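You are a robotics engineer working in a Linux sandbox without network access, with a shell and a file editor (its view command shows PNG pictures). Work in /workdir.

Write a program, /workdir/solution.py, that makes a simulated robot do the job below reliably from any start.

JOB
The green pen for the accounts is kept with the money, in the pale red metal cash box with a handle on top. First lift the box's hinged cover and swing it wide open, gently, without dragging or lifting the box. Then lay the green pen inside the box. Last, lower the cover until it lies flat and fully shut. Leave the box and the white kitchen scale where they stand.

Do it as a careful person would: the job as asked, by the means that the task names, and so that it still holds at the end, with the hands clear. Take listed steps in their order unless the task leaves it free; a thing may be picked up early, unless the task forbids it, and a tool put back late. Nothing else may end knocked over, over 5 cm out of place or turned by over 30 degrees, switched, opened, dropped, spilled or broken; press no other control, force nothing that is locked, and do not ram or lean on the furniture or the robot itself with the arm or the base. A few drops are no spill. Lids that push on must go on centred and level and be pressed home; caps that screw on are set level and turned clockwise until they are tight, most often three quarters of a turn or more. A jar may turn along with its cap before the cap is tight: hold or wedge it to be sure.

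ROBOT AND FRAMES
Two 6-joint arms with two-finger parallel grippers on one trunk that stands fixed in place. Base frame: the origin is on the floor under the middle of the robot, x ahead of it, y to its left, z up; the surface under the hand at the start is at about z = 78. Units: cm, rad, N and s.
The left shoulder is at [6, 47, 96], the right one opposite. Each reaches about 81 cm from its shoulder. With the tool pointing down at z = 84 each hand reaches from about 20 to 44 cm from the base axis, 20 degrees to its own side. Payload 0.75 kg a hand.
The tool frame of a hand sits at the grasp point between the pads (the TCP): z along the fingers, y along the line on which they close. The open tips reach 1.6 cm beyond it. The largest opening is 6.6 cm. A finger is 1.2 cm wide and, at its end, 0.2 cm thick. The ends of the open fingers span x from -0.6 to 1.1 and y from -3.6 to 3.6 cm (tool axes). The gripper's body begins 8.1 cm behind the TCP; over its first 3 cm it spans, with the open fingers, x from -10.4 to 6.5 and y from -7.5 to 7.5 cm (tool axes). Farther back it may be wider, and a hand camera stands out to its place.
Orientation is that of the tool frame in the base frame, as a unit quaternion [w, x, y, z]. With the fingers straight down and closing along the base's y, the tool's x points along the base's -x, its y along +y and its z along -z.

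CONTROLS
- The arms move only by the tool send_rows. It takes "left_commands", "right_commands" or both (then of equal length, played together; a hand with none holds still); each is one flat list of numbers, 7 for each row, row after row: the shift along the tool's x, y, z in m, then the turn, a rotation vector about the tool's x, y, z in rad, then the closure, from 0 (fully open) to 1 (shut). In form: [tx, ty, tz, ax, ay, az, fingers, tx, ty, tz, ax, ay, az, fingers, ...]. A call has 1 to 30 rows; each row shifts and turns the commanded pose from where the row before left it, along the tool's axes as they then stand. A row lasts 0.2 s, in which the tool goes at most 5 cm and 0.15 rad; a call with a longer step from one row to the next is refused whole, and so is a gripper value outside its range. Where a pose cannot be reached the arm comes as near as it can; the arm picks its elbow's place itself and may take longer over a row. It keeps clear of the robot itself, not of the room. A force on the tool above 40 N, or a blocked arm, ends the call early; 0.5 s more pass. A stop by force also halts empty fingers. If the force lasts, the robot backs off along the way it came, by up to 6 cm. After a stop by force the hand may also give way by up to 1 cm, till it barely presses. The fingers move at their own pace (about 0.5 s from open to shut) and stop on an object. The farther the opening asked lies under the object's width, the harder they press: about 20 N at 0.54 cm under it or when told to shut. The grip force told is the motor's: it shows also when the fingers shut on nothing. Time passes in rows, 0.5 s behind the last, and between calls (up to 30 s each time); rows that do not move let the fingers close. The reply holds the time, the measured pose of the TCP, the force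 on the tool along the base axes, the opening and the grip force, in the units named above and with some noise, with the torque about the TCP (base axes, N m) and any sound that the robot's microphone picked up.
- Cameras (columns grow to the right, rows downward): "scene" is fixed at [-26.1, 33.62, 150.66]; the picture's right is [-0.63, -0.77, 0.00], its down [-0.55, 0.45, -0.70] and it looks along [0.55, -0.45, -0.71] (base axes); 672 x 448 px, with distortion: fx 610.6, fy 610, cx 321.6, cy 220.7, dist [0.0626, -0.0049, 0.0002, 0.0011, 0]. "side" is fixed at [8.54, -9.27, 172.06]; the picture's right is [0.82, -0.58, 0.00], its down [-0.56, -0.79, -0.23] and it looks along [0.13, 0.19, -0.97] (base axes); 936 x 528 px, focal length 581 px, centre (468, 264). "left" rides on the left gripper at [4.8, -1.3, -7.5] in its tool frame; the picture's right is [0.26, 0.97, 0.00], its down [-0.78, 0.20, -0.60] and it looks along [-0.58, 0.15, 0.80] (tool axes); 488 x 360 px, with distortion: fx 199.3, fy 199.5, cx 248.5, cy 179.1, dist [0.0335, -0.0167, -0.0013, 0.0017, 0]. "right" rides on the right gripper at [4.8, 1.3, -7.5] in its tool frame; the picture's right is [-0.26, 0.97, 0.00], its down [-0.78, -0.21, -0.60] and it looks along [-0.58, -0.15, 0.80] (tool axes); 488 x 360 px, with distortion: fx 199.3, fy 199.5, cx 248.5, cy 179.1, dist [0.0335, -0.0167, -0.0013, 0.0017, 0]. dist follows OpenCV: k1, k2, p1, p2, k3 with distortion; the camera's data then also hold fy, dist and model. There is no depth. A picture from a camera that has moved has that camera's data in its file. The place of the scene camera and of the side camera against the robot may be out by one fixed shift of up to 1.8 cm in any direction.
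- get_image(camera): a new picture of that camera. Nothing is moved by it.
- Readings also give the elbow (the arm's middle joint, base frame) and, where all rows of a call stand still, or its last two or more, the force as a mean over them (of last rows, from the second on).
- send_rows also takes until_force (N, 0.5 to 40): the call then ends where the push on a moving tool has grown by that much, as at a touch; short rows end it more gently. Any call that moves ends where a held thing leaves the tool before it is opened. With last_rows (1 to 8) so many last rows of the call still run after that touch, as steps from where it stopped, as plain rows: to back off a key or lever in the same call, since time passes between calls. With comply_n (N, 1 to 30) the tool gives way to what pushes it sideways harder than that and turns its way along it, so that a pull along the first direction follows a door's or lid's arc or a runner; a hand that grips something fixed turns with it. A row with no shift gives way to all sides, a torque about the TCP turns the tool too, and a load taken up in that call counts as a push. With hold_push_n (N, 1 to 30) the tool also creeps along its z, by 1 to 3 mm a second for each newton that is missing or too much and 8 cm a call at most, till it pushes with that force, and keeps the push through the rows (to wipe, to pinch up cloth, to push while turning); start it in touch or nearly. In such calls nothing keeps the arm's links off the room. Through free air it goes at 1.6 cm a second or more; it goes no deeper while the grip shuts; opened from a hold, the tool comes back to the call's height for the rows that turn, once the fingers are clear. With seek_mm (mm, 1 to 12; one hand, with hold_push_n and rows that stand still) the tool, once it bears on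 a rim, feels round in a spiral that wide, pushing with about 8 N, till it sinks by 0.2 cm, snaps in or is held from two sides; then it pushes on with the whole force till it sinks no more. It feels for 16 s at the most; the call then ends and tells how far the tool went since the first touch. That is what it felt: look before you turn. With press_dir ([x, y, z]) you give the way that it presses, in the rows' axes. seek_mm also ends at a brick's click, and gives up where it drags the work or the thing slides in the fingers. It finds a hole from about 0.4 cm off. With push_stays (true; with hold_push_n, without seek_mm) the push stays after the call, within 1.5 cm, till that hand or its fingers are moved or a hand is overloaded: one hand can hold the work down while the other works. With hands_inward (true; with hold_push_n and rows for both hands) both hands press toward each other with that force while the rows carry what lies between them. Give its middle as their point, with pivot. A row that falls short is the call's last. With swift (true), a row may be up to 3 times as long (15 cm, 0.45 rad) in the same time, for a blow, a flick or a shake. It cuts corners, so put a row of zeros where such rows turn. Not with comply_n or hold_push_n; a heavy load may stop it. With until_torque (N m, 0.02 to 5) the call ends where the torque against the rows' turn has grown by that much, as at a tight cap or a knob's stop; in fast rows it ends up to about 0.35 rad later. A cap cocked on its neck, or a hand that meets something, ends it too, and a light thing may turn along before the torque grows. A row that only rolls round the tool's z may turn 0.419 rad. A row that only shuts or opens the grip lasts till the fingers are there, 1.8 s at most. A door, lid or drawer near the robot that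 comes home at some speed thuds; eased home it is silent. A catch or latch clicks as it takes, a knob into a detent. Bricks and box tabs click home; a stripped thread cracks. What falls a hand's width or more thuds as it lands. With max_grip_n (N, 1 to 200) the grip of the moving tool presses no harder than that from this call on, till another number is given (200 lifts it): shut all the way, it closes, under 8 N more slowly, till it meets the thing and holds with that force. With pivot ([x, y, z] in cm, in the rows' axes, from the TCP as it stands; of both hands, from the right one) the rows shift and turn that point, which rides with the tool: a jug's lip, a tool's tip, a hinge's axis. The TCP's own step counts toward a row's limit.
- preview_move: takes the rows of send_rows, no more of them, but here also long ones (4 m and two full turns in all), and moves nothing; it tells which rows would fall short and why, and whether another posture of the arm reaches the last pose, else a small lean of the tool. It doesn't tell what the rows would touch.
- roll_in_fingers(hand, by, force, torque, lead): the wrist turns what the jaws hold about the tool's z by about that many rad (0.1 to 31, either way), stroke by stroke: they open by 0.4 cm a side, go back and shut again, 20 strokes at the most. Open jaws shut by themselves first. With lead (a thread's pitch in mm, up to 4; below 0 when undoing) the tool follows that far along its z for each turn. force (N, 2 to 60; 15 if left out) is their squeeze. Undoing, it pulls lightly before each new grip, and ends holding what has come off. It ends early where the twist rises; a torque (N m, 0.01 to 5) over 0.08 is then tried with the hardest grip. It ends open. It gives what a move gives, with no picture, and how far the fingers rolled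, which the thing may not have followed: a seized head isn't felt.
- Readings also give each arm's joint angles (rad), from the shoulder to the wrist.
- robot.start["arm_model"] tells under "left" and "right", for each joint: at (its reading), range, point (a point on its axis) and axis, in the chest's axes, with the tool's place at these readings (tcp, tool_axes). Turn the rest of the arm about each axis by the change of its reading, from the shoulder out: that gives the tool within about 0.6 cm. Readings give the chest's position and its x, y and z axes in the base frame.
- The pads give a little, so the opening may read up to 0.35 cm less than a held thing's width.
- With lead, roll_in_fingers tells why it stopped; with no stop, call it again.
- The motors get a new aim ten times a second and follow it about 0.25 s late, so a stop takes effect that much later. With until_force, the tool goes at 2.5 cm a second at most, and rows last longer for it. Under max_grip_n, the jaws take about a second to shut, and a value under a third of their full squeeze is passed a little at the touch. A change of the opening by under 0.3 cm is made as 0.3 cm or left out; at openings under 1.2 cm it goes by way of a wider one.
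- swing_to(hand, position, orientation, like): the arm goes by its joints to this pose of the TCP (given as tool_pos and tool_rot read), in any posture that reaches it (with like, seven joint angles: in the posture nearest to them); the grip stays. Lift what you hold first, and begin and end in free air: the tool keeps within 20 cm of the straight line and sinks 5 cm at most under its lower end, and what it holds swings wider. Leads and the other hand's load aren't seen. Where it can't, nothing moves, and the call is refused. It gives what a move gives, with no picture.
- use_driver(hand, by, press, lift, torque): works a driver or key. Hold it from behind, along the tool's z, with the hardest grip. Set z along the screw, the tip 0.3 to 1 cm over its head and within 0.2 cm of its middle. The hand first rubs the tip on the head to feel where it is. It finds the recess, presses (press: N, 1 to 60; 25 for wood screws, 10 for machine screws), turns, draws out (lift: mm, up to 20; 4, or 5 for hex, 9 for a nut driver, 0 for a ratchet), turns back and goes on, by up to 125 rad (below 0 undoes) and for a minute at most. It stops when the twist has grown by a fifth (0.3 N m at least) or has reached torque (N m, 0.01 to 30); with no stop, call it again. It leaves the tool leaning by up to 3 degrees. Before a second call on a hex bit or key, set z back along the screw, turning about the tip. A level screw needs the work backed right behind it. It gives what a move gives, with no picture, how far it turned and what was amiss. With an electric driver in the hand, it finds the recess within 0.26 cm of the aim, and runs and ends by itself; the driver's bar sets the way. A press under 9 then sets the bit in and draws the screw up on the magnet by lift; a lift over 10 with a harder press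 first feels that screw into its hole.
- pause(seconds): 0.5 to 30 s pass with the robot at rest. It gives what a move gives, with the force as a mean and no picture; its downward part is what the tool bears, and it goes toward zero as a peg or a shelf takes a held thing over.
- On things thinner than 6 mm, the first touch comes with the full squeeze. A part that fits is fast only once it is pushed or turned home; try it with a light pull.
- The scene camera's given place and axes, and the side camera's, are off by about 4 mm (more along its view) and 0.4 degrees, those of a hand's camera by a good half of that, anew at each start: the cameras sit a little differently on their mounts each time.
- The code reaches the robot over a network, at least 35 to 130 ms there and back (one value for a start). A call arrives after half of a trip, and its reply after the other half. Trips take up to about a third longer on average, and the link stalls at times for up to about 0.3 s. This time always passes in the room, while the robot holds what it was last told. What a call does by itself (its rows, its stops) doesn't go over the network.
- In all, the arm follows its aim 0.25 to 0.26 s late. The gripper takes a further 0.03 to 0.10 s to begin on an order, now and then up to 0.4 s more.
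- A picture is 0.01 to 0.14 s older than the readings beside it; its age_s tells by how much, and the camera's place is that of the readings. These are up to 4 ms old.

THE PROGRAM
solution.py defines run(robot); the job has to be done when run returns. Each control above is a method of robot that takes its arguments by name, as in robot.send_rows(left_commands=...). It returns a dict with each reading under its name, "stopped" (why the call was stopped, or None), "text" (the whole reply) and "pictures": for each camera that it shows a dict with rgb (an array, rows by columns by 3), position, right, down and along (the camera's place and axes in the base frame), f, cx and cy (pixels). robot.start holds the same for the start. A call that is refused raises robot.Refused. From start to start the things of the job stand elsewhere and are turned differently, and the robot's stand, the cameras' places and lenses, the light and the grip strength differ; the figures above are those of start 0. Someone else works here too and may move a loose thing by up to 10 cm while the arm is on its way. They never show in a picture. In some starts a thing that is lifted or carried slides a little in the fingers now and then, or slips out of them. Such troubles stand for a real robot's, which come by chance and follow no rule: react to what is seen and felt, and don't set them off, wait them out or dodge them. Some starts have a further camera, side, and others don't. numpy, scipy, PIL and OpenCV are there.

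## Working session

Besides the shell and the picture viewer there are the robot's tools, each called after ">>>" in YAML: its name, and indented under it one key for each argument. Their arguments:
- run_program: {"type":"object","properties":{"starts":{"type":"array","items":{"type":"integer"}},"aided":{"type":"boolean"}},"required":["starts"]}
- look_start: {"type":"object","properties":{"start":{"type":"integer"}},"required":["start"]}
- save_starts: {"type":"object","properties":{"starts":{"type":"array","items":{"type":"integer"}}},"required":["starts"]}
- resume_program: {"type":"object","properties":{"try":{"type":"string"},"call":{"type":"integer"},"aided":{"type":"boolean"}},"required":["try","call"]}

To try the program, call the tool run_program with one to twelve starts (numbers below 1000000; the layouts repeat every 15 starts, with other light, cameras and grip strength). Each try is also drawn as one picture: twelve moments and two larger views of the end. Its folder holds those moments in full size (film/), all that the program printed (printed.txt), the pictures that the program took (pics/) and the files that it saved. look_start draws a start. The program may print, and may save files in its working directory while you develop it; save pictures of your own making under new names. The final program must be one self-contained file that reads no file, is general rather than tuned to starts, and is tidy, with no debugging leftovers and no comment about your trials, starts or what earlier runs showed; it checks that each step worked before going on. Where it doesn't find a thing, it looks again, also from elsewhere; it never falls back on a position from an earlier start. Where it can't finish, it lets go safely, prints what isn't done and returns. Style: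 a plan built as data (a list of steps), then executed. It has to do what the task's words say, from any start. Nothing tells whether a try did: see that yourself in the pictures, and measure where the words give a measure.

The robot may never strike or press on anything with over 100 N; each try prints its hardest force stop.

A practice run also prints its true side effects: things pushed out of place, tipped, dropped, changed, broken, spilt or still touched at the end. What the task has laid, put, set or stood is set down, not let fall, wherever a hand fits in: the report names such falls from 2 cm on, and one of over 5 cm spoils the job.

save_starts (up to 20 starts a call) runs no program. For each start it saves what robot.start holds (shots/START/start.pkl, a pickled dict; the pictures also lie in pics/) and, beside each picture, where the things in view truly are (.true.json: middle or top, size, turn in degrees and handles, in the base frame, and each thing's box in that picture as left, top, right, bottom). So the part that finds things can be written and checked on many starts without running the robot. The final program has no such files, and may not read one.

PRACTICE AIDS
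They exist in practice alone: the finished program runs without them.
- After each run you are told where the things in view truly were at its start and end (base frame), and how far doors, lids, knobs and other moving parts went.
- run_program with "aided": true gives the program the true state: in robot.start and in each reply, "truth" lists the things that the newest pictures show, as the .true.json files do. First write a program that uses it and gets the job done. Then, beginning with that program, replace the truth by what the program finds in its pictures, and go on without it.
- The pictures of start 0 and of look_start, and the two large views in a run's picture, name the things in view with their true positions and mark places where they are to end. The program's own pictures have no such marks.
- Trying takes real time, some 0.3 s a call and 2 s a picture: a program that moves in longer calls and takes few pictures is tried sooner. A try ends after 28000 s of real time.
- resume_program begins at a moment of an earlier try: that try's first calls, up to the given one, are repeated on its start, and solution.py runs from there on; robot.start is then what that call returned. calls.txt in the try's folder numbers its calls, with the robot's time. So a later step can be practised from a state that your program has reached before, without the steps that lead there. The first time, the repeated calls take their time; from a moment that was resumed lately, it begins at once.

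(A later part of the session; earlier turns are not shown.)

>>> run_program:
  starts: [81,72,78,77,79,82,84,85]
  aided: true

```text
start 81: the program ran to its end; ended at 307 s after 194 calls; force stops 9, the hardest at 52 N; side effects: cash box tipped; coin was pushed out of place; coin was pushed out of place; coin was pushed out of place; cash box was pushed out of place; coin was pushed out of place; picture: runs/022_start81/film.png
truly, at the start (base frame, cm): cash box lid middle [29.6, 11.0, 84.7], turned to -0.0 degrees (shut 0.0, open 100.0); pen middle [24.1, -19.1, 78.5], turned 67.0 degrees; curry powder drawer middle [48.2, 18.5, 111.9], slid to 0.0 (shut 0.0, open 11.3); salt drawer middle [48.2, 18.5, 121.4], slid to 0.0 (shut 0.0, open 11.3); turmeric drawer middle [48.2, 18.5, 102.4], slid to 0.0 (shut 0.0, open 11.3); cloves drawer middle [48.2, 6.2, 111.9], slid to 0.0 (shut 0.0, open 11.3); coriander drawer middle [48.2, -6.1, 102.4], slid to 0.0 (shut 0.0, open 11.3); cardamom drawer middle [48.2, -6.1, 111.9], slid to 0.0 (shut 0.0, open 11.3); sugar drawer middle [48.2, 6.2, 121.4], slid to 0.0 (shut 0.0, open 11.3); cloves packet middle [50.0, 6.1, 110.4], turned -90.0 degrees; turmeric packet middle [50.0, 18.5, 100.9]; pepper drawer middle [48.2, -18.4, 102.4], slid to 0.0 (shut 0.0, open 11.3); cardamom packet middle [50.0, -6.1, 110.4], turned -90.0 degrees; sugar packet middle [50.0, 6.1, 119.9], turned -90.0 degrees; coriander packet middle [50.0, -6.1, 100.9]; fenugreek drawer middle [48.2, -18.4, 111.9], slid to 0.0 (shut 0.0, open 11.3)
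truly, at the end (base frame, cm): cash box lid middle [15.6, 20.0, 99.3], turned to 100.0 degrees (shut 0.0, open 100.0); pen middle [23.0, 16.8, 81.6], turned 94.0 degrees; cash box top [25.3, 19.8, 87.1], turned -86.0 degrees; cash box middle [22.7, 19.7, 87.8], turned -86.0 degrees; turmeric drawer middle [48.2, 18.5, 102.4], slid to 0.0 (shut 0.0, open 11.3); curry powder drawer middle [48.2, 18.5, 111.9], slid to 0.0 (shut 0.0, open 11.3); turmeric packet middle [50.0, 18.5, 100.9]; curry powder packet middle [50.0, 18.5, 110.4], turned -90.0 degrees; cumin drawer middle [48.2, 6.2, 102.4], slid to 0.0 (shut 0.0, open 11.3); coconut jam can middle [42.0, 35.2, 84.0], turned -81.0 degrees; kitchen scale tare button middle [31.1, -17.5, 79.9], slid to -0.0 (shut 0.0, open 0.2); cloves drawer middle [48.2, 6.2, 111.9], slid to 0.0 (shut 0.0, open 11.3); salt drawer middle [48.2, 18.5, 121.4], slid to 0.0 (shut 0.0, open 11.3); cumin packet middle [50.0, 6.2, 100.9]; cloves packet middle [50.0, 6.1, 110.4], turned -90.0 degrees; sweet corn can middle [42.1, 43.1, 84.0], turned -95.0 degrees
truly, parts that move: cash box lid turns from 0 (shut) to 100 (open) degrees: -0 at the start, -0 to 100 on the way, 100 at the end; curry powder drawer slides from 0 (shut) to 113 (open) mm: 0 at the start, 0 to 0 on the way, 0 at the end; salt drawer slides from 0 (shut) to 113 (open) mm: 0 at the start, 0 to 0 on the way, 0 at the end; turmeric drawer slides from 0 (shut) to 113 (open) mm: 0 at the start, 0 to 0 on the way, 0 at the end; cloves drawer slides from 0 (shut) to 113 (open) mm: 0 at the start, 0 to 0 on the way, 0 at the end; coriander drawer slides from 0 (shut) to 113 (open) mm: 0 at the start, 0 to 0 on the way, 0 at the end; cardamom drawer slides from 0 (shut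) to 113 (open) mm: 0 at the start, 0 to 0 on the way, 0 at the end; sugar drawer slides from 0 (shut) to 113 (open) mm: 0 at the start, 0 to 0 on the way, 0 at the end
Trouble in the step 'shut the cover': the left hand does not hold the handle
Trouble in the step 'see how its cover stands': the left arm was stopped: stopped in row 4 (left hand): the force on the tool passed its limit at 40 N (the readings are from after the stop); the commanded pose is now the measured one
Trouble in the step 'see how its cover stands': the left arm was stopped: stopped in row 1 (left hand): the force on the tool passed its limit at 40 N (the readings are from after the stop); the commanded pose is now the measured one
Trouble in the step 'see how its cover stands': the left arm was stopped: stopped in row 1 (left hand): the force on the tool passed its limit at 40 N (the readings are from after the stop); the commanded pose is now the measured one
Trouble in the step 'see how its cover stands': the left arm was stopped: stopped in row 4 (right hand): the force on the tool passed its limit at 42 N (the readings are from after the stop); the commanded pose is now the measured one
Trouble in the step 'see how its cover stands': the left arm was stopped: stopped in row 3 (left hand): the force on the tool passed its limit at 52 N (the readings are from after the stop); the commanded pose is now the measured one
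Trouble in the step 'see how its cover stands': the left arm was stopped: stopped in row 3 (left hand): the force on the tool passed its limit at 46 N (the readings are from after the stop); the commanded pose is now the measured one
Trouble in the step 'see how its cover stands': the left arm was stopped: stopped in row 3 (left hand): the force on the tool passed its limit at 47 N (the readings are from after the stop); the commanded pose is now the measured one
Not done: see how its cover stands; lift the cover by its handle; swing the cover wide open; lay the green pen in the box; lower the cover; shut the cover; take the hands clear.

start 72: the program ran to its end; ended at 222 s after 174 calls; force stops 0; side effects: none; picture: runs/022_start72/film.png
truly, at the start (base frame, cm): cash box lid middle [39.9, -11.1, 84.7], turned to -0.0 degrees (shut 0.0, open 100.0); pen middle [28.2, -41.3, 78.5], turned 84.0 degrees; nasi lemak packet middle [41.5, 51.4, 114.3]; nasi lemak packet middle [41.7, 62.1, 114.3]; packet tray middle [47.0, 57.0, 113.1], turned -90.0 degrees; nasi lemak packet middle [52.2, 51.5, 114.3]; dried anchovies drawer middle [53.2, -31.2, 121.4], slid to 0.0 (shut 0.0, open 11.3); cardamom drawer middle [53.2, -31.2, 111.9], slid to 0.0 (shut 0.0, open 11.3); nasi lemak packet middle [52.1, 62.1, 114.3]; dried anchovies packet middle [55.0, -31.2, 119.9], turned -90.0 degrees; nasi lemak packet middle [41.7, 72.7, 114.3]; sugar drawer middle [53.2, -18.9, 121.4], slid to 0.0 (shut 0.0, open 11.3); sesame drawer middle [53.2, -31.2, 130.9], slid to 0.0 (shut 0.0, open 11.3); peanuts drawer middle [53.2, -43.5, 121.4], slid to 0.0 (shut 0.0, open 11.3); cloves drawer middle [53.2, -18.9, 111.9], slid to 0.0 (shut 0.0, open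 11.3); fenugreek drawer middle [53.2, -43.5, 111.9], slid to 0.0 (shut 0.0, open 11.3)
truly, at the end (base frame, cm): cash box lid middle [39.3, -11.3, 84.7], turned to -0.0 degrees (shut 0.0, open 100.0); pen middle [39.5, -12.0, 79.2], turned 89.0 degrees; lychees can middle [38.1, 34.6, 84.0], turned -98.0 degrees; evaporated milk can middle [37.9, 42.5, 84.0], turned -95.0 degrees; kitchen scale tare button middle [41.4, -39.6, 79.9], slid to -0.0 (shut 0.0, open 0.2); nasi lemak packet middle [41.5, 51.4, 114.3]; lychees can middle [47.0, 26.5, 84.0], turned -81.0 degrees; coconut jam can middle [37.9, 50.9, 84.0], turned -91.0 degrees; lychees can middle [47.2, 34.5, 84.0], turned -81.0 degrees; sweet corn can middle [47.1, 18.1, 84.0], turned -95.0 degrees; pepper drawer middle [53.2, -43.5, 102.4], slid to 0.0 (shut 0.0, open 11.3); coriander drawer middle [53.2, -31.2, 102.4], slid to 0.0 (shut 0.0, open 11.3); evaporated milk can middle [47.2, 42.6, 84.0], turned -82.0 degrees; fenugreek drawer middle [53.2, -43.5, 111.9], slid to 0.0 (shut 0.0, open 11.3); coconut jam can middle [47.0, 10.2, 84.0], turned -81.0 degrees; cardamom drawer middle [53.2, -31.2, 111.9], slid to 0.0 (shut 0.0, open 11.3)
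truly, parts that move: cash box lid turns from 0 (shut) to 100 (open) degrees: -0 at the start, -0 to 94.2 on the way, -0 at the end; dried anchovies drawer slides from 0 (shut) to 113 (open) mm: 0 at the start, 0 to 0 on the way, 0 at the end; cardamom drawer slides from 0 (shut) to 113 (open) mm: 0 at the start, 0 to 0 on the way, 0 at the end; sugar drawer slides from 0 (shut) to 113 (open) mm: 0 at the start, 0 to 0 on the way, 0 at the end; sesame drawer slides from 0 (shut) to 113 (open) mm: 0 at the start, 0 to 0 on the way, 0 at the end; peanuts drawer slides from 0 (shut) to 113 (open) mm: 0 at the start, 0 to 0 on the way, 0 at the end; cloves drawer slides from 0 (shut) to 113 (open) mm: 0 at the start, 0 to 0 on the way, 0 at the end; fenugreek drawer slides from 0 (shut) to 113 (open) mm: 0 at the start, 0 to 0 on the way, 0 at the end
Done: the green pen is in the box and the cover is shut.

start 78: the program ran to its end; ended at 231 s after 181 calls; force stops 0; side effects: none; picture: runs/022_start78/film.png
truly, at the start (base frame, cm): cash box lid middle [49.9, -0.1, 84.7], turned to -0.0 degrees (shut 0.0, open 100.0); pen middle [37.8, -23.5, 78.5], turned -124.0 degrees; fenugreek drawer middle [63.2, -23.4, 111.9], slid to 0.0 (shut 0.0, open 11.3); cardamom drawer middle [63.2, -11.1, 111.9], slid to 0.0 (shut 0.0, open 11.3); peanuts drawer middle [63.2, -23.4, 121.4], slid to 0.0 (shut 0.0, open 11.3); pepper drawer middle [63.2, -23.4, 102.4], slid to 0.0 (shut 0.0, open 11.3); cash box middle [50.0, -0.1, 81.0], turned -90.0 degrees; dried anchovies drawer middle [63.2, -11.1, 121.4], slid to 0.0 (shut 0.0, open 11.3); coriander drawer middle [63.2, -11.1, 102.4], slid to 0.0 (shut 0.0, open 11.3); turmeric drawer middle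 [63.2, 13.5, 102.4], slid to 0.0 (shut 0.0, open 11.3); cumin drawer middle [63.2, 1.2, 102.4], slid to 0.0 (shut 0.0, open 11.3); curry powder drawer middle [63.2, 13.5, 111.9], slid to 0.0 (shut 0.0, open 11.3); cloves drawer middle [63.2, 1.2, 111.9], slid to 0.0 (shut 0.0, open 11.3); toasted coconut drawer middle [63.2, -23.4, 130.9], slid to 0.0 (shut 0.0, open 11.3); salt drawer middle [63.2, 13.5, 121.4], slid to 0.0 (shut 0.0, open 11.3); sugar drawer middle [63.2, 1.2, 121.4], slid to 0.0 (shut 0.0, open 11.3)
truly, at the end (base frame, cm): cash box lid middle [49.5, -0.2, 84.7], turned to -0.0 degrees (shut 0.0, open 100.0); pen middle [48.8, -0.2, 79.1], turned -89.0 degrees; kitchen scale tare button middle [51.4, -28.6, 79.9], slid to -0.0 (shut 0.0, open 0.2)
truly, parts that move: cash box lid turns from 0 (shut) to 100 (open) degrees: -0 at the start, -0 to 92.6 on the way, -0 at the end; fenugreek drawer slides from 0 (shut) to 113 (open) mm: 0 at the start, 0 to 0 on the way, 0 at the end; cardamom drawer slides from 0 (shut) to 113 (open) mm: 0 at the start, 0 to 0 on the way, 0 at the end; peanuts drawer slides from 0 (shut) to 113 (open) mm: 0 at the start, 0 to 0 on the way, 0 at the end; pepper drawer slides from 0 (shut) to 113 (open) mm: 0 at the start, 0 to 0 on the way, 0 at the end; dried anchovies drawer slides from 0 (shut) to 113 (open) mm: 0 at the start, 0 to 0 on the way, 0 at the end; coriander drawer slides from 0 (shut) to 113 (open) mm: 0 at the start, 0 to 0 on the way, 0 at the end; turmeric drawer slides from 0 (shut) to 113 (open) mm: 0 at the start, 0 to 0 on the way, 0 at the end
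Done: the green pen is in the box and the cover is shut.

start 77: the program ran to its end; ended at 215 s after 177 calls; force stops 0; side effects: none; picture: runs/022_start77/film.png
truly, at the start (base frame, cm): cash box lid middle [35.6, 6.0, 84.7], turned to -0.0 degrees (shut 0.0, open 100.0); pen middle [27.5, -19.4, 78.5], turned -75.0 degrees; cardamom drawer middle [53.2, -11.1, 111.9], slid to 0.0 (shut 0.0, open 11.3); curry powder drawer middle [53.2, 13.5, 111.9], slid to 0.0 (shut 0.0, open 11.3); coriander drawer middle [53.2, -11.1, 102.4], slid to 0.0 (shut 0.0, open 11.3); turmeric drawer middle [53.2, 13.5, 102.4], slid to 0.0 (shut 0.0, open 11.3); cloves drawer middle [53.2, 1.2, 111.9], slid to 0.0 (shut 0.0, open 11.3); dried anchovies drawer middle [53.2, -11.1, 121.4], slid to 0.0 (shut 0.0, open 11.3); salt drawer middle [53.2, 13.5, 121.4], slid to 0.0 (shut 0.0, open 11.3); fenugreek drawer middle [53.2, -23.4, 111.9], slid to 0.0 (shut 0.0, open 11.3); coriander packet middle [55.0, -11.1, 100.9]; cumin drawer middle [53.2, 1.2, 102.4], slid to 0.0 (shut 0.0, open 11.3); pepper drawer middle [53.2, -23.4, 102.4], slid to 0.0 (shut 0.0, open 11.3); sugar drawer middle [53.2, 1.2, 121.4], slid to 0.0 (shut 0.0, open 11.3); peanuts drawer middle [53.2, -23.4, 121.4], slid to 0.0 (shut 0.0, open 11.3); pepper packet middle [55.0, -23.4, 100.9]
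truly, at the end (base frame, cm): cash box lid middle [35.7, 6.2, 84.7], turned to -0.0 degrees (shut 0.0, open 100.0); pen middle [34.7, 5.7, 79.0], turned -89.0 degrees; kitchen scale tare button middle [37.1, -22.5, 79.9], slid to -0.0 (shut 0.0, open 0.2); coconut jam can middle [47.0, 30.2, 84.0], turned -81.0 degrees; cash box middle [35.8, 6.2, 81.0], turned -90.0 degrees; sweet corn can middle [47.1, 38.1, 84.0], turned -95.0 degrees; lychees can middle [38.1, 54.6, 84.0], turned -98.0 degrees; turmeric drawer middle [53.2, 13.5, 102.4], slid to 0.0 (shut 0.0, open 11.3); curry powder drawer middle [53.2, 13.5, 111.9], slid to 0.0 (shut 0.0, open 11.3); pepper drawer middle [53.2, -23.4, 102.4], slid to 0.0 (shut 0.0, open 11.3); lychees can middle [47.0, 46.5, 84.0], turned -81.0 degrees; fenugreek drawer middle [53.2, -23.4, 111.9], slid to 0.0 (shut 0.0, open 11.3); pepper packet middle [55.0, -23.4, 100.9]
truly, parts that move: cash box lid turns from 0 (shut) to 100 (open) degrees: -0 at the start, -0 to 91.3 on the way, -0 at the end; cardamom drawer slides from 0 (shut) to 113 (open) mm: 0 at the start, 0 to 0 on the way, 0 at the end; curry powder drawer slides from 0 (shut) to 113 (open) mm: 0 at the start, 0 to 0 on the way, 0 at the end; coriander drawer slides from 0 (shut) to 113 (open) mm: 0 at the start, 0 to 0 on the way, 0 at the end; turmeric drawer slides from 0 (shut) to 113 (open) mm: 0 at the start, 0 to 0 on the way, 0 at the end; cloves drawer slides from 0 (shut) to 113 (open) mm: 0 at the start, 0 to 0 on the way, 0 at the end; dried anchovies drawer slides from 0 (shut) to 113 (open) mm: 0 at the start, 0 to 0 on the way, 0 at the end; salt drawer slides from 0 (shut) to 113 (open) mm: 0 at the start, 0 to 0 on the way, 0 at the end
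Done: the green pen is in the box and the cover is shut.

start 79: the program ran to its end; ended at 222 s after 181 calls; force stops 0; side effects: none; picture: runs/022_start79/film.png
truly, at the start (base frame, cm): cash box lid middle [35.8, 6.0, 84.7], turned to -0.0 degrees (shut 0.0, open 100.0); pen middle [28.3, -15.1, 78.5], turned 47.0 degrees; coriander drawer middle [53.2, -11.2, 102.4], slid to 0.0 (shut 0.0, open 11.3); cardamom drawer middle [53.2, -11.2, 111.9], slid to 0.0 (shut 0.0, open 11.3); pepper drawer middle [53.2, -23.5, 102.4], slid to 0.0 (shut 0.0, open 11.3); fenugreek drawer middle [53.2, -23.5, 111.9], slid to 0.0 (shut 0.0, open 11.3); dried anchovies drawer middle [53.2, -11.2, 121.4], slid to 0.0 (shut 0.0, open 11.3); cumin drawer middle [53.2, 1.1, 102.4], slid to 0.0 (shut 0.0, open 11.3); curry powder drawer middle [53.2, 13.4, 111.9], slid to 0.0 (shut 0.0, open 11.3); cloves drawer middle [53.2, 1.1, 111.9], slid to 0.0 (shut 0.0, open 11.3); peanuts drawer middle [53.2, -23.5, 121.4], slid to 0.0 (shut 0.0, open 11.3); turmeric drawer middle [53.2, 13.4, 102.4], slid to 0.0 (shut 0.0, open 11.3); kitchen scale tare button middle [37.3, -22.5, 79.9], slid to -0.0 (shut 0.0, open 0.2); salt drawer middle [53.2, 13.4, 121.4], slid to 0.0 (shut 0.0, open 11.3); sugar drawer middle [53.2, 1.1, 121.4], slid to 0.0 (shut 0.0, open 11.3); kitchen scale middle [45.9, -17.0, 78.9], turned -90.0 degrees
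truly, at the end (base frame, cm): cash box lid middle [36.2, 6.3, 84.7], turned to -0.0 degrees (shut 0.0, open 100.0); pen middle [35.6, 5.6, 79.1], turned 91.0 degrees; kitchen scale tare button middle [37.3, -22.5, 79.9], slid to -0.0 (shut 0.0, open 0.2); coconut jam can middle [47.0, 30.2, 84.0], turned -81.0 degrees; cash box middle [36.4, 6.3, 81.0], turned -89.0 degrees; sweet corn can middle [47.1, 38.1, 84.0], turned -95.0 degrees; lychees can middle [38.1, 54.6, 84.0], turned -98.0 degrees; turmeric drawer middle [53.2, 13.4, 102.4], slid to 0.0 (shut 0.0, open 11.3); curry powder drawer middle [53.2, 13.4, 111.9], slid to 0.0 (shut 0.0, open 11.3); pepper drawer middle [53.2, -23.5, 102.4], slid to 0.0 (shut 0.0, open 11.3); lychees can middle [47.0, 46.5, 84.0], turned -81.0 degrees; fenugreek drawer middle [53.2, -23.5, 111.9], slid to 0.0 (shut 0.0, open 11.3); salt drawer middle [53.2, 13.4, 121.4], slid to 0.0 (shut 0.0, open 11.3)
truly, parts that move: cash box lid turns from 0 (shut) to 100 (open) degrees: -0 at the start, -0 to 93.5 on the way, -0 at the end; coriander drawer slides from 0 (shut) to 113 (open) mm: 0 at the start, 0 to 0 on the way, 0 at the end; cardamom drawer slides from 0 (shut) to 113 (open) mm: 0 at the start, 0 to 0 on the way, 0 at the end; pepper drawer slides from 0 (shut) to 113 (open) mm: 0 at the start, 0 to 0 on the way, 0 at the end; fenugreek drawer slides from 0 (shut) to 113 (open) mm: 0 at the start, 0 to 0 on the way, 0 at the end; dried anchovies drawer slides from 0 (shut) to 113 (open) mm: 0 at the start, 0 to 0 on the way, 0 at the end; cumin drawer slides from 0 (shut) to 113 (open) mm: 0 at the start, 0 to 0 on the way, 0 at the end; curry powder drawer slides from 0 (shut) to 113 (open) mm: 0 at the start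, 0 to 0 on the way, 0 at the end
Done: the green pen is in the box and the cover is shut.

start 82: the program ran to its end; ended at 216 s after 171 calls; force stops 0; side effects: none; picture: runs/022_start82/film.png
truly, at the start (base frame, cm): cash box lid middle [39.9, -1.6, 84.7], turned to -0.0 degrees (shut 0.0, open 100.0); pen middle [27.9, -19.4, 78.5], turned 128.0 degrees; fenugreek drawer middle [53.2, -23.4, 111.9], slid to 0.0 (shut 0.0, open 11.3); curry powder drawer middle [53.2, 13.5, 111.9], slid to 0.0 (shut 0.0, open 11.3); pepper drawer middle [53.2, -23.4, 102.4], slid to 0.0 (shut 0.0, open 11.3); cardamom drawer middle [53.2, -11.1, 111.9], slid to 0.0 (shut 0.0, open 11.3); turmeric drawer middle [53.2, 13.5, 102.4], slid to 0.0 (shut 0.0, open 11.3); cloves drawer middle [53.2, 1.2, 111.9], slid to 0.0 (shut 0.0, open 11.3); coriander drawer middle [53.2, -11.1, 102.4], slid to 0.0 (shut 0.0, open 11.3); cumin drawer middle [53.2, 1.2, 102.4], slid to 0.0 (shut 0.0, open 11.3); peanuts drawer middle [53.2, -23.4, 121.4], slid to 0.0 (shut 0.0, open 11.3); salt drawer middle [53.2, 13.5, 121.4], slid to 0.0 (shut 0.0, open 11.3); peanuts packet middle [55.0, -23.4, 119.9], turned -90.0 degrees; dried anchovies drawer middle [53.2, -11.1, 121.4], slid to 0.0 (shut 0.0, open 11.3); sugar drawer middle [53.2, 1.2, 121.4], slid to 0.0 (shut 0.0, open 11.3); dried anchovies packet middle [55.0, -11.1, 119.9], turned -90.0 degrees
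truly, at the end (base frame, cm): cash box lid middle [39.3, -1.4, 84.7], turned to -0.0 degrees (shut 0.0, open 100.0); pen middle [39.1, -2.4, 79.2], turned 90.0 degrees; kitchen scale tare button middle [41.4, -30.1, 79.9], slid to -0.0 (shut 0.0, open 0.2); coconut jam can middle [47.0, 30.2, 84.0], turned -81.0 degrees; sweet corn can middle [47.1, 38.1, 84.0], turned -95.0 degrees; lychees can middle [38.1, 54.6, 84.0], turned -98.0 degrees; turmeric drawer middle [53.2, 13.5, 102.4], slid to 0.0 (shut 0.0, open 11.3); curry powder drawer middle [53.2, 13.5, 111.9], slid to 0.0 (shut 0.0, open 11.3); lychees can middle [47.0, 46.5, 84.0], turned -81.0 degrees; pepper drawer middle [53.2, -23.4, 102.4], slid to 0.0 (shut 0.0, open 11.3); fenugreek drawer middle [53.2, -23.4, 111.9], slid to 0.0 (shut 0.0, open 11.3); salt drawer middle [53.2, 13.5, 121.4], slid to 0.0 (shut 0.0, open 11.3)
truly, parts that move: cash box lid turns from 0 (shut) to 100 (open) degrees: -0 at the start, -0 to 93.1 on the way, -0 at the end; fenugreek drawer slides from 0 (shut) to 113 (open) mm: 0 at the start, 0 to 0 on the way, 0 at the end; curry powder drawer slides from 0 (shut) to 113 (open) mm: 0 at the start, 0 to 0 on the way, 0 at the end; pepper drawer slides from 0 (shut) to 113 (open) mm: 0 at the start, 0 to 0 on the way, 0 at the end; cardamom drawer slides from 0 (shut) to 113 (open) mm: 0 at the start, 0 to 0 on the way, 0 at the end; turmeric drawer slides from 0 (shut) to 113 (open) mm: 0 at the start, 0 to 0 on the way, 0 at the end; cloves drawer slides from 0 (shut) to 113 (open) mm: 0 at the start, 0 to 0 on the way, 0 at the end; coriander drawer slides from 0 (shut) to 113 (open) mm: 0 at the start, 0 to 0 on the way, 0 at the end
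Done: the green pen is in the box and the cover is shut.

start 84: the program ran to its end; ended at 222 s after 172 calls; force stops 0; side effects: none; picture: runs/022_start84/film.png
truly, at the start (base frame, cm): cash box lid middle [34.9, 6.5, 84.7], turned to -0.0 degrees (shut 0.0, open 100.0); pen middle [24.8, -18.7, 78.5], turned 101.0 degrees; coriander drawer middle [48.2, -6.2, 102.4], slid to 0.0 (shut 0.0, open 11.3); cardamom drawer middle [48.2, -6.2, 111.9], slid to 0.0 (shut 0.0, open 11.3); cumin drawer middle [48.2, 6.1, 102.4], slid to 0.0 (shut 0.0, open 11.3); cloves drawer middle [48.2, 6.1, 111.9], slid to 0.0 (shut 0.0, open 11.3); cardamom packet middle [50.0, -6.2, 110.4], turned -90.0 degrees; turmeric drawer middle [48.2, 18.4, 102.4], slid to 0.0 (shut 0.0, open 11.3); curry powder drawer middle [48.2, 18.4, 111.9], slid to 0.0 (shut 0.0, open 11.3); pepper drawer middle [48.2, -18.5, 102.4], slid to 0.0 (shut 0.0, open 11.3); fenugreek drawer middle [48.2, -18.5, 111.9], slid to 0.0 (shut 0.0, open 11.3); fenugreek packet middle [50.0, -18.5, 110.4], turned -90.0 degrees; dried anchovies drawer middle [48.2, -6.2, 121.4], slid to 0.0 (shut 0.0, open 11.3); pepper packet middle [50.0, -18.5, 100.9]; sugar drawer middle [48.2, 6.1, 121.4], slid to 0.0 (shut 0.0, open 11.3); salt drawer middle [48.2, 18.4, 121.4], slid to 0.0 (shut 0.0, open 11.3)
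truly, at the end (base frame, cm): cash box lid middle [34.7, 6.8, 84.7], turned to -0.0 degrees (shut 0.0, open 100.0); pen middle [34.2, 5.8, 79.1], turned 89.0 degrees; turmeric drawer middle [48.2, 18.4, 102.4], slid to 0.0 (shut 0.0, open 11.3); coconut jam can middle [42.0, 35.2, 84.0], turned -81.0 degrees; curry powder drawer middle [48.2, 18.4, 111.9], slid to 0.0 (shut 0.0, open 11.3); kitchen scale tare button middle [36.4, -22.0, 79.9], slid to -0.0 (shut 0.0, open 0.2); sweet corn can middle [42.1, 43.1, 84.0], turned -95.0 degrees; cash box middle [34.8, 6.8, 81.0], turned -90.0 degrees; salt drawer middle [48.2, 18.4, 121.4], slid to 0.0 (shut 0.0, open 11.3); cumin drawer middle [48.2, 6.1, 102.4], slid to 0.0 (shut 0.0, open 11.3); pepper drawer middle [48.2, -18.5, 102.4], slid to 0.0 (shut 0.0, open 11.3); cloves drawer middle [48.2, 6.1, 111.9], slid to 0.0 (shut 0.0, open 11.3); fenugreek drawer middle [48.2, -18.5, 111.9], slid to 0.0 (shut 0.0, open 11.3); cumin packet middle [50.0, 6.1, 100.9]; lychees can middle [42.0, 51.5, 84.0], turned -81.0 degrees; pepper packet middle [50.0, -18.5, 100.9]
truly, parts that move: cash box lid turns from 0 (shut) to 100 (open) degrees: -0 at the start, -0 to 92.4 on the way, -0 at the end; coriander drawer slides from 0 (shut) to 113 (open) mm: 0 at the start, 0 to 0 on the way, 0 at the end; cardamom drawer slides from 0 (shut) to 113 (open) mm: 0 at the start, 0 to 0 on the way, 0 at the end; cumin drawer slides from 0 (shut) to 113 (open) mm: 0 at the start, 0 to 0 on the way, 0 at the end; cloves drawer slides from 0 (shut) to 113 (open) mm: 0 at the start, 0 to 0 on the way, 0 at the end; turmeric drawer slides from 0 (shut) to 113 (open) mm: 0 at the start, 0 to 0 on the way, 0 at the end; curry powder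 drawer slides from 0 (shut) to 113 (open) mm: 0 at the start, 0 to 0 on the way, 0 at the end; pepper drawer slides from 0 (shut) to 113 (open) mm: 0 at the start, 0 to 0 on the way, 0 at the end
Done: the green pen is in the box and the cover is shut.

start 85: the program ran to its end; ended at 214 s after 173 calls; force stops 0; side effects: none; picture: runs/022_start85/film.png
truly, at the start (base frame, cm): cash box lid middle [34.8, 1.0, 84.7], turned to -0.0 degrees (shut 0.0, open 100.0); pen middle [26.7, -20.8, 78.5], turned 66.0 degrees; coriander drawer middle [53.2, -16.2, 102.4], slid to 0.0 (shut 0.0, open 11.3); cardamom drawer middle [53.2, -16.2, 111.9], slid to 0.0 (shut 0.0, open 11.3); turmeric drawer middle [53.2, 8.4, 102.4], slid to 0.0 (shut 0.0, open 11.3); pepper drawer middle [53.2, -28.5, 102.4], slid to 0.0 (shut 0.0, open 11.3); curry powder drawer middle [53.2, 8.4, 111.9], slid to 0.0 (shut 0.0, open 11.3); fenugreek drawer middle [53.2, -28.5, 111.9], slid to 0.0 (shut 0.0, open 11.3); cumin drawer middle [53.2, -3.9, 102.4], slid to 0.0 (shut 0.0, open 11.3); cloves drawer middle [53.2, -3.9, 111.9], slid to 0.0 (shut 0.0, open 11.3); dried anchovies drawer middle [53.2, -16.2, 121.4], slid to 0.0 (shut 0.0, open 11.3); cash box middle [34.9, 1.0, 81.0], turned -90.0 degrees; kitchen scale tare button middle [36.3, -27.5, 79.9], slid to -0.0 (shut 0.0, open 0.2); peanuts drawer middle [53.2, -28.5, 121.4], slid to 0.0 (shut 0.0, open 11.3); salt drawer middle [53.2, 8.4, 121.4], slid to 0.0 (shut 0.0, open 11.3); sugar drawer middle [53.2, -3.9, 121.4], slid to 0.0 (shut 0.0, open 11.3)
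truly, at the end (base frame, cm): cash box lid middle [34.4, 1.2, 84.7], turned to -0.0 degrees (shut 0.0, open 100.0); pen middle [34.2, 0.6, 79.2], turned 91.0 degrees; kitchen scale tare button middle [36.3, -27.5, 79.9], slid to -0.0 (shut 0.0, open 0.2); lychees can middle [38.1, 49.6, 84.0], turned -98.0 degrees; coconut jam can middle [47.0, 25.2, 84.0], turned -81.0 degrees; sweet corn can middle [47.1, 33.1, 84.0], turned -95.0 degrees; lychees can middle [47.0, 41.5, 84.0], turned -81.0 degrees; pepper drawer middle [53.2, -28.5, 102.4], slid to 0.0 (shut 0.0, open 11.3); cash box middle [34.6, 1.2, 81.0], turned -89.0 degrees; fenugreek drawer middle [53.2, -28.5, 111.9], slid to 0.0 (shut 0.0, open 11.3); kitchen scale middle [44.9, -22.0, 78.9], turned -90.0 degrees; evaporated milk can middle [37.9, 57.5, 84.0], turned -95.0 degrees; turmeric drawer middle [53.2, 8.4, 102.4], slid to 0.0 (shut 0.0, open 11.3); curry powder drawer middle [53.2, 8.4, 111.9], slid to 0.0 (shut 0.0, open 11.3); lychees can middle [47.2, 49.5, 84.0], turned -81.0 degrees
truly, parts that move: cash box lid turns from 0 (shut) to 100 (open) degrees: -0 at the start, -0 to 92.3 on the way, -0 at the end; coriander drawer slides from 0 (shut) to 113 (open) mm: 0 at the start, 0 to 0 on the way, 0 at the end; cardamom drawer slides from 0 (shut) to 113 (open) mm: 0 at the start, 0 to 0 on the way, 0 at the end; turmeric drawer slides from 0 (shut) to 113 (open) mm: 0 at the start, 0 to 0 on the way, 0 at the end; pepper drawer slides from 0 (shut) to 113 (open) mm: 0 at the start, 0 to 0 on the way, 0 at the end; curry powder drawer slides from 0 (shut) to 113 (open) mm: 0 at the start, 0 to 0 on the way, 0 at the end; fenugreek drawer slides from 0 (shut) to 113 (open) mm: 0 at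 the start, 0 to 0 on the way, 0 at the end; cumin drawer slides from 0 (shut) to 113 (open) mm: 0 at the start, 0 to 0 on the way, 0 at the end
Done: the green pen is in the box and the cover is shut.
```

```bash
cd /workdir/my && cut -c1-210 ../runs/022_start81/out.txt | sed -n 1,200p | grep -v "^PRINT" | cut -c1-200 | head -110
```

```text
4 find_box t=7 w 6.6 6.6 fork None | lid -0.0 box [36.8, 11.0] 0 pen ([24.1, -19.1, 78.5], 67.0, 0)
   6 fit d[ 2.05 -0.26 -1.32] yaw 0.1 ang -3.2 (-0.0) skew[-1.  -2.3 -0.9] 103 0.87 
6 watch_box t=13 w 6.6 6.6 fork None | lid -0.0 box [36.8, 11.0] 0 pen ([24.1, -19.1, 78.5], 67.0, 0)
   8 fit d[ 0.43  0.23 -0.88] yaw 0.0 ang -0.0 (-0.0) skew[-1.1 -1.9 -1.2] 99 0.73 
   11 fit d[ 0.24  0.14 -0.99] yaw 0.1 ang -0.1 (-0.0) skew[-1.3 -0.4 -1.5] 110 0.85 
14 take_handle t=24 w 0.43 6.6 fork None | lid -0.0 box [36.8, 11.0] 0 pen ([24.1, -19.1, 78.5], 67.0, 0)
29 lift_cover t=41 w 0.43 6.6 fork None | lid 29.4 box [36.7, 11.1] 0 pen ([24.1, -19.1, 78.5], 67.0, 0)
   33 fit d[-0.47  0.18  0.43] yaw 0.1 ang 29.2 (30.0) skew[ 1.6  2.3 -1.3] 150 0.89 
   36 fit d[-0.39 -0.11  0.4 ] yaw 0.2 ang 29.6 (30.1) skew[ 1.4  1.9 -1. ] 92 0.69 
37 fork_cover t=52 w 0.43 4.63 fork 30 | lid 30.2 box [36.7, 11.1] 0 pen ([24.1, -19.1, 78.5], 67.0, 0)
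   45 fit d[ 1.88  0.2  -1.2 ] yaw -0.1 ang 28.7 (29.2) skew[-1.6 -1.9 -1.1] 84 0.81 
45 hand_cover_over t=61 w 6.55 4.66 fork 41 | lid 29.2 box [36.7, 11.1] 0 pen ([24.1, -19.1, 78.5], 67.0, 0)
   50 fit d[-0.21  0.61  0.31] yaw 0.1 ang 68.9 (68.4) skew[ 2.1  2.7 -1. ] 92 0.72 
   53 fit d[-0.22  0.53  0.27] yaw 0.2 ang 85.6 (85.2) skew[ 1.9  2.6 -1. ] 89 0.78 
   55 fit d[-0.19  0.45  0.27] yaw 0.2 ang 89.6 (89.4) skew[ 1.8  2.1 -0.9] 78 0.77 
   57 fit d[-0.16  0.44  0.26] yaw 0.2 ang 91.3 (91.1) skew[ 1.9  2.2 -0.9] 82 0.81 
57 swing_cover_up t=73 w 6.55 5.38 fork 91 | lid 91.1 box [36.7, 11.1] 0 pen ([24.1, -19.1, 78.5], 67.0, 0)
60 draw_fork_out t=79 w 6.55 6.6 fork None | lid 91.3 box [36.7, 11.1] 0 pen ([24.1, -19.1, 78.5], 67.0, 0)
   61 fit d[0.03 0.46 0.1 ] yaw -0.1 ang 91.2 (91.3) skew[ 1.6  1.9 -1.3] 143 0.86 
61 check_open t=79 w 6.55 6.6 fork None | lid 91.3 box [36.7, 11.1] 0 pen ([24.1, -19.1, 78.5], 67.0, 0)
64 rest_hands t=87 w 6.55 6.6 fork None | lid 91.3 box [36.7, 11.1] 0 pen ([24.1, -19.1, 78.5], 67.0, 0)
   68 fit d[0.42 0.16 0.37] yaw -0.1 ang 92.7 (91.3) skew[ 2.1  1.6 -2.8] 210 0.88 
   72 fit d[0.73 0.23 0.45] yaw -0.0 ang 91.4 (91.3) skew[ 2.   0.7 -2.8] 194 0.86 
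   73 pens [] ([24.1, -19.1, 78.5], 67.0)
73 look_into_box t=96 w 6.55 6.6 fork None | lid 91.3 box [36.7, 11.1] 0 pen ([24.1, -19.1, 78.5], 67.0, 0)
   75 pens [(array([ 24.44, -18.69,  78.95]), 67, 8.1, 0.87)] ([24.1, -19.1, 78.5], 67.0)
75 find_pen t=99 w 6.55 6.6 fork None | lid 91.3 box [36.7, 11.1] 0 pen ([24.1, -19.1, 78.5], 67.0, 0)
   77 pens [(array([ 24.34, -19.05,  78.95]), 67, 8.1, 0.83)] ([24.1, -19.1, 78.5], 67.0)
   79 pens [(array([ 24.89, -14.44,  78.95]), 68, 8.5, 0.76)] ([24.9, -13.4, 78.5], 67.0)
   83 pens [(array([ 25.3 , -13.24,  78.95]), 67, 8.2, 0.79)] ([24.9, -13.4, 78.5], 67.0)
   85 pens [(array([ 25.08, -13.4 ,  78.95]), 67, 8.2, 0.76)] ([24.9, -13.4, 78.5], 67.0)
85 close_in_on_pen t=106 w 6.55 3.55 fork None | lid 91.3 box [36.7, 11.1] 0 pen ([24.9, -13.4, 78.5], 67.0, 0)
   96 still [1 1 1 1 1 1 1 1 1 1 1 1 1 1 1]
105 grip_pen t=125 w 6.55 1.15 fork None | lid 91.3 box [36.7, 11.1] 0 pen ([25.4, -13.6, 78.4], 65.0, 37)
108 pick_up_pen t=128 w 6.55 1.18 fork None | lid 91.3 box [36.7, 11.1] 0 pen ([25.3, -13.5, 81.4], 65.0, 36)
109 raise_right t=130 w 6.55 1.18 fork None | lid 91.3 box [36.7, 11.1] 0 pen ([25.4, -13.3, 88.5], 65.0, 36)
120 raise_right t=146 w 6.55 2.21 fork None | lid 91.3 box [36.7, 11.1] 0 pen ([29.3, 10.2, 79.1], 90.0, 18)
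   123 fit d[0.83 0.2  0.46] yaw -0.1 ang 91.0 (91.3) skew[ 2.   0.4 -2.9] 201 0.88 
   124 pens [(array([29.92, 10.78, 79.56]), 89, 8.2, 0.59)] ([29.3, 10.2, 79.1], 90.0)
124 lay_pen t=148 w 6.55 6.6 fork None | lid 91.3 box [36.7, 11.1] 0 pen ([29.3, 10.2, 79.1], 90.0, 18)
125 rest_right t=153 w 6.55 6.6 fork None | lid 91.3 box [36.7, 11.1] 0 pen ([29.3, 10.2, 79.1], 90.0, 18)
   127 fit d[ 2.59 -0.12 -1.84] yaw 0.1 ang 90.3 (91.3) skew[-0.9 -1.9 -1.1] 117 0.74 
   127 fit d[ 2.4  -0.49 -2.12] yaw -0.1 ang 91.5 (91.3) skew[-1.2 -1.2 -1.7] 120 0.75 
   127 fit d[ 3.49 -0.67 -2.57] yaw -0.1 ang -2.8 (91.3) skew[-1.2 -3.9 -1.1] 84 0.72 
   127 fit d[ 3.53  2.11 -3.15] yaw -0.1 ang 8.0 (91.3) skew[ 1.4 -3.2  2. ] 92 0.73 
   127 fit d[ 3.94 -1.25 -3.38] yaw -0.1 ang 30.2 (91.3) skew[-0.2 -3.7 -0.1] 73 0.61 
   127 fit d[ 1.51  0.49 -0.83] yaw -0.1 ang 41.8 (91.3) skew[-1.6 -0.5 -2.1] 50 0.51 BAD
   127 fit d[ 2.74  0.18 -1.67] yaw -0.1 ang 88.0 (91.3) skew[-0.4 -2.4 -0.9] 119 0.75 
   127 fit d[ 2.55 -0.19 -1.94] yaw -0.1 ang 90.0 (91.3) skew[-0.8 -1.7 -1.3] 119 0.74 
   127 fit d[ 2.36 -0.58 -2.17] yaw -0.1 ang 91.8 (91.3) skew[-1.3 -1.  -1.8] 121 0.76 
127 watch_box t=155 w 6.55 6.6 fork None | lid 91.3 box [36.7, 11.1] 0 pen ([29.3, 10.2, 79.1], 90.0, 18)
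   131 fit d[0.03 0.49 0.26] yaw -0.1 ang 91.5 (91.3) skew[ 1.7  1.6 -1.2] 172 0.95 
   134 fit d[-0.04  0.48  0.16] yaw -0.1 ang 91.2 (91.3) skew[ 1.7  2.  -1.2] 119 0.88 
135 fork_cover t=175 w 6.55 6.6 fork 91 | lid 91.3 box [36.7, 11.1] 0 pen ([29.3, 10.2, 79.1], 90.0, 18)
   142 fit d[ 2.22 -0.57 -2.21] yaw 0.2 ang 42.9 (41.0) skew[-1.4 -1.1 -1.8] 88 0.80 
   145 fit d[ 1.49 -0.27 -1.75] yaw -0.9 ang 32.0 (30.6) skew[-1.3 -0.6 -1.8] 84 0.82 
146 swing_cover_down t=188 w 6.55 2.57 fork 33 | lid 29.0 box [36.8, 11.2] 0 pen ([29.3, 10.3, 79.1], 90.0, 18)
   148 fit d[ 4.34 -1.   -7.39] yaw -0.6 ang 40.1 (28.8) skew[-0.  -1.2 -2.2] 78 0.68 
   152 fit d[ 4.92 -1.96 -8.02] yaw -0.5 ang 44.9 (27.2) skew[ 2.  -0.8 -1.6] 49 0.42 BAD
   154 fit d[ 4.2   0.86 -7.74] yaw -0.7 ang 39.7 (26.8) skew[13.   0.9  5.3] 78 0.53 BAD
   156 fit d[ 2.43  3.2  -3.92] yaw -0.7 ang 38.7 (26.0) skew[13.5 -0.9  6.9] 71 0.72 
168 take_handle t=212 w 3.0 2.54 fork 33 | lid 46.4 box [36.3, 12.8] -5 pen ([29.9, 12.4, 80.2], 84.0, 44)
!! 169 watch_box ['stopped in row 4 (left hand): the force on the tool passed its limit at 40 N (the readings are from after the stop); the commanded pose is now the measured one']
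169 watch_box t=214 w 6.58 2.54 fork 33 | lid 43.0 box [29.5, 11.8] 2 pen ([20.3, 10.7, 79.8], 92.0, 26)
   171 fit d[ 9.81 -0.76 -8.29] yaw -0.9 ang 35.9 (42.8) skew[-2.2  0.4 -2. ] 61 0.52 BAD
   171 fit d[13.17 -2.17 -9.  ] yaw -0.8 ang 33.2 (42.8) skew[-2.8 -2.8 -2.5] 62 0.50 BAD
   171 fit d[ 8.97 -4.31 -8.11] yaw -0.9 ang -2.8 (42.8) skew[4.  2.1 6.9] 59 0.37 BAD
   171 fit d[11.62 -2.89 -6.54] yaw -0.9 ang 17.6 (42.8) skew[ 3.6 -5.8  7.2] 72 0.53 BAD
   171 fit d[ 8.49 -1.84 -8.65] yaw -0.9 ang 27.9 (42.8) skew[4.2 3.2 6.7] 70 0.54 BAD
   171 fit d[12.14 -4.39 -9.4 ] yaw -0.8 ang 42.6 (42.8) skew[-3.3  0.5 -5.5] 53 0.43 BAD
   171 fit d[ 14.41  -4.53 -12.32] yaw -0.8 ang 51.1 (42.8) skew[-3.2 -1.9 -5.6] 52 0.43 BAD
   171 fit d[ 12.27  -1.84 -12.38] yaw -0.9 ang 77.5 (42.8) skew[  3.  -14.5   7.6] 51 0.26 BAD
   171 fit d[ 8.3   2.36 -7.78] yaw -0.9 ang 79.6 (42.8) skew[0.3 4.9 1.3] 52 0.34 BAD
!! 172 watch_box ['stopped in row 1 (left hand): the force on the tool passed its limit at 40 N (the readings are from after the stop); the commanded pose is now the measured one']
172 watch_box t=226 w 6.31 2.54 fork 33 | lid 47.9 box [28.5, 12.6] 7 pen ([21.4, 11.6, 80.2], 97.0, 16)
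   174 fit d[ 9.94 -1.92 -8.45] yaw -1.1 ang 23.0 (44.8) skew[ 0.   6.2 -0.2] 61 0.54 BAD
   174 fit d[ 15.36   1.66 -10.22] yaw -0.9 ang 32.5 (44.8) skew[-3.9  2.6 -6.7] 56 0.51 BAD
   174 fit d[ 9.86 -6.59 -8.26] yaw -0.8 ang 9.4 (44.8) skew[-0.5  2.5  2.1] 59 0.33 BAD
   174 fit d[15.04 -3.11 -7.29] yaw -0.9 ang 11.4 (44.8) skew[ 2.2 -2.5  4. ] 91 0.60 BAD
   174 fit d[ 15.06  -2.28 -11.69] yaw -1.0 ang 18.7 (44.8) skew[5.7 5.3 9.5] 86 0.48 BAD
   174 fit d[13.84 -8.35 -3.46] yaw -0.8 ang 51.2 (44.8) skew[-1.9 -8.5 -1.7] 70 0.32 BAD
   174 fit d[  8.95  -3.05 -11.34] yaw -0.8 ang 56.5 (44.8) skew[-1.7 -4.4 -3.1] 38 0.27 BAD
   174 fit d[  7.53  -4.88 -12.2 ] yaw -0.8 ang 68.9 (44.8) skew[-2.4 -9.1 -4.5] 46 0.25 BAD
   174 fit d[ 10.25  -0.14 -14.09] yaw -0.8 ang 89.3 (44.8) skew[ -3.1 -13.7  -6.9] 44 0.31 BAD
   176 fit d[11.25 -1.8  -9.67] yaw -1.1 ang 33.9 (50.9) skew[-2.   3.  -0.2] 62 0.49 BAD
   176 fit d[ 20.48   0.09 -12.53] yaw -0.8 ang 31.1 (50.9) skew[-4.1  1.  -7. ] 59 0.54 BAD
   176 fit d[11.6  -3.98 -9.23] yaw -0.9 ang 7.2 (50.9) skew[0.5 1.9 4.6] 45 0.28 BAD
   176 fit d[ 11.74  -3.31 -10.2 ] yaw -0.9 ang 22.8 (50.9) skew[2.8 3.2 7.6] 63 0.42 BAD
   176 fit d[ 21.02  -0.23 -12.44] yaw -0.8 ang 30.5 (50.9) skew[-4.1  0.3 -7.3] 67 0.60 
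   176 fit d[ 14.41  -1.53 -12.16] yaw -0.9 ang 38.6 (50.9) skew[2.2 4.9 3.2] 47 0.42 BAD
   176 fit d[ 10.72  -3.81 -12.42] yaw -0.9 ang 58.2 (50.9) skew[ 1.2 -5.6  2.7] 38 0.23 BAD
   176 fit d[  9.42   0.8  -13.31] yaw -0.9 ang 68.8 (50.9) skew[-0.4 -7.9 -0.4] 47 0.32 BAD
   176 fit d[ 11.4    0.05 -14.95] yaw -0.8 ang 85.7 (50.9) skew[ -3.6 -11.9  -7.7] 44 0.32 BAD
!! 177 watch_box ['stopped in row 1 (left hand): the force on the tool passed its limit at 40 N (the readings are from after the stop); the commanded pose is now the measured one']
177 watch_box t=252 w 6.5 2.45 fork 33 | lid 57.6 box [26.3, 13.2] 8 pen ([21.8, 12.9, 80.6], 98.0, 8)
   179 fit d[11.12 -1.2  -9.34] yaw -1.0 ang 26.2 (50.2) skew[-0.9  6.1 -1.4] 50 0.46 BAD
   179 fit d[ 16.4    1.69 -11.18] yaw -0.9 ang 33.1 (50.2) skew[-3.2  2.9 -5.5] 55 0.51 BAD
   179 fit d[ 8.67 -4.87 -6.6 ] yaw -0.9 ang 19.6 (50.2) skew[-5.   3.5  6.1] 58 0.38 BAD
   179 fit d[14.18 -4.88 -9.01] yaw -0.8 ang 14.8 (50.2) skew[0.5 1.6 1. ] 87 0.46 BAD
   179 fit d[ 5.91  3.42 -5.64] yaw -0.9 ang 28.6 (50.2) skew[-1.1  6.7 -1.6] 43 0.46 BAD
   179 fit d[ 10.2   -1.9  -10.63] yaw -0.8 ang 44.6 (50.2) skew[-4.1 -1.4 -2.8] 35 0.32 BAD
   179 fit d[ 7.76 -5.04 -9.75] yaw -0.9 ang 45.2 (50.2) skew[-6.5  3.5  6.5] 32 0.23 BAD
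   179 fit d[  9.1    2.17 -13.87] yaw -1.0 ang 72.6 (50.2) skew[ 1.8 -7.4  4. ] 52 0.35 BAD
   179 fit d[  5.65   2.14 -14.28] yaw -0.9 ang 75.3 (50.2) skew[ 1.1 -0.9  2.1] 45 0.31 BAD
   181 fit d[ 11.7   -1.96 -10.05] yaw -1.0 ang 33.3 (53.8) skew[-1.5  2.8 -0.3] 60 0.48 BAD
   181 fit d[ 16.95   2.43 -11.03] yaw -0.8 ang 32.4 (53.8) skew[ -6.2   2.2 -10.7] 48 0.52 BAD
   181 fit d[ 12.92  -4.42 -10.76] yaw -0.9 ang 2.7 (53.8) skew[0.9 2.9 4.1] 44 0.27 BAD
   181 fit d[13.26 -6.73 -9.29] yaw -0.8 ang 16.2 (53.8) skew[-1.8  3.3 -2.7] 83 0.49 BAD
   181 fit d[ 20.42  -0.64 -12.04] yaw -0.8 ang 30.6 (53.8) skew[-3.4  0.3 -5.7] 55 0.47 BAD
   181 fit d[ 15.78  -1.37 -12.14] yaw -0.8 ang 62.8 (53.8) skew[ -5.2 -15.3 -11.9] 43 0.32 BAD
```

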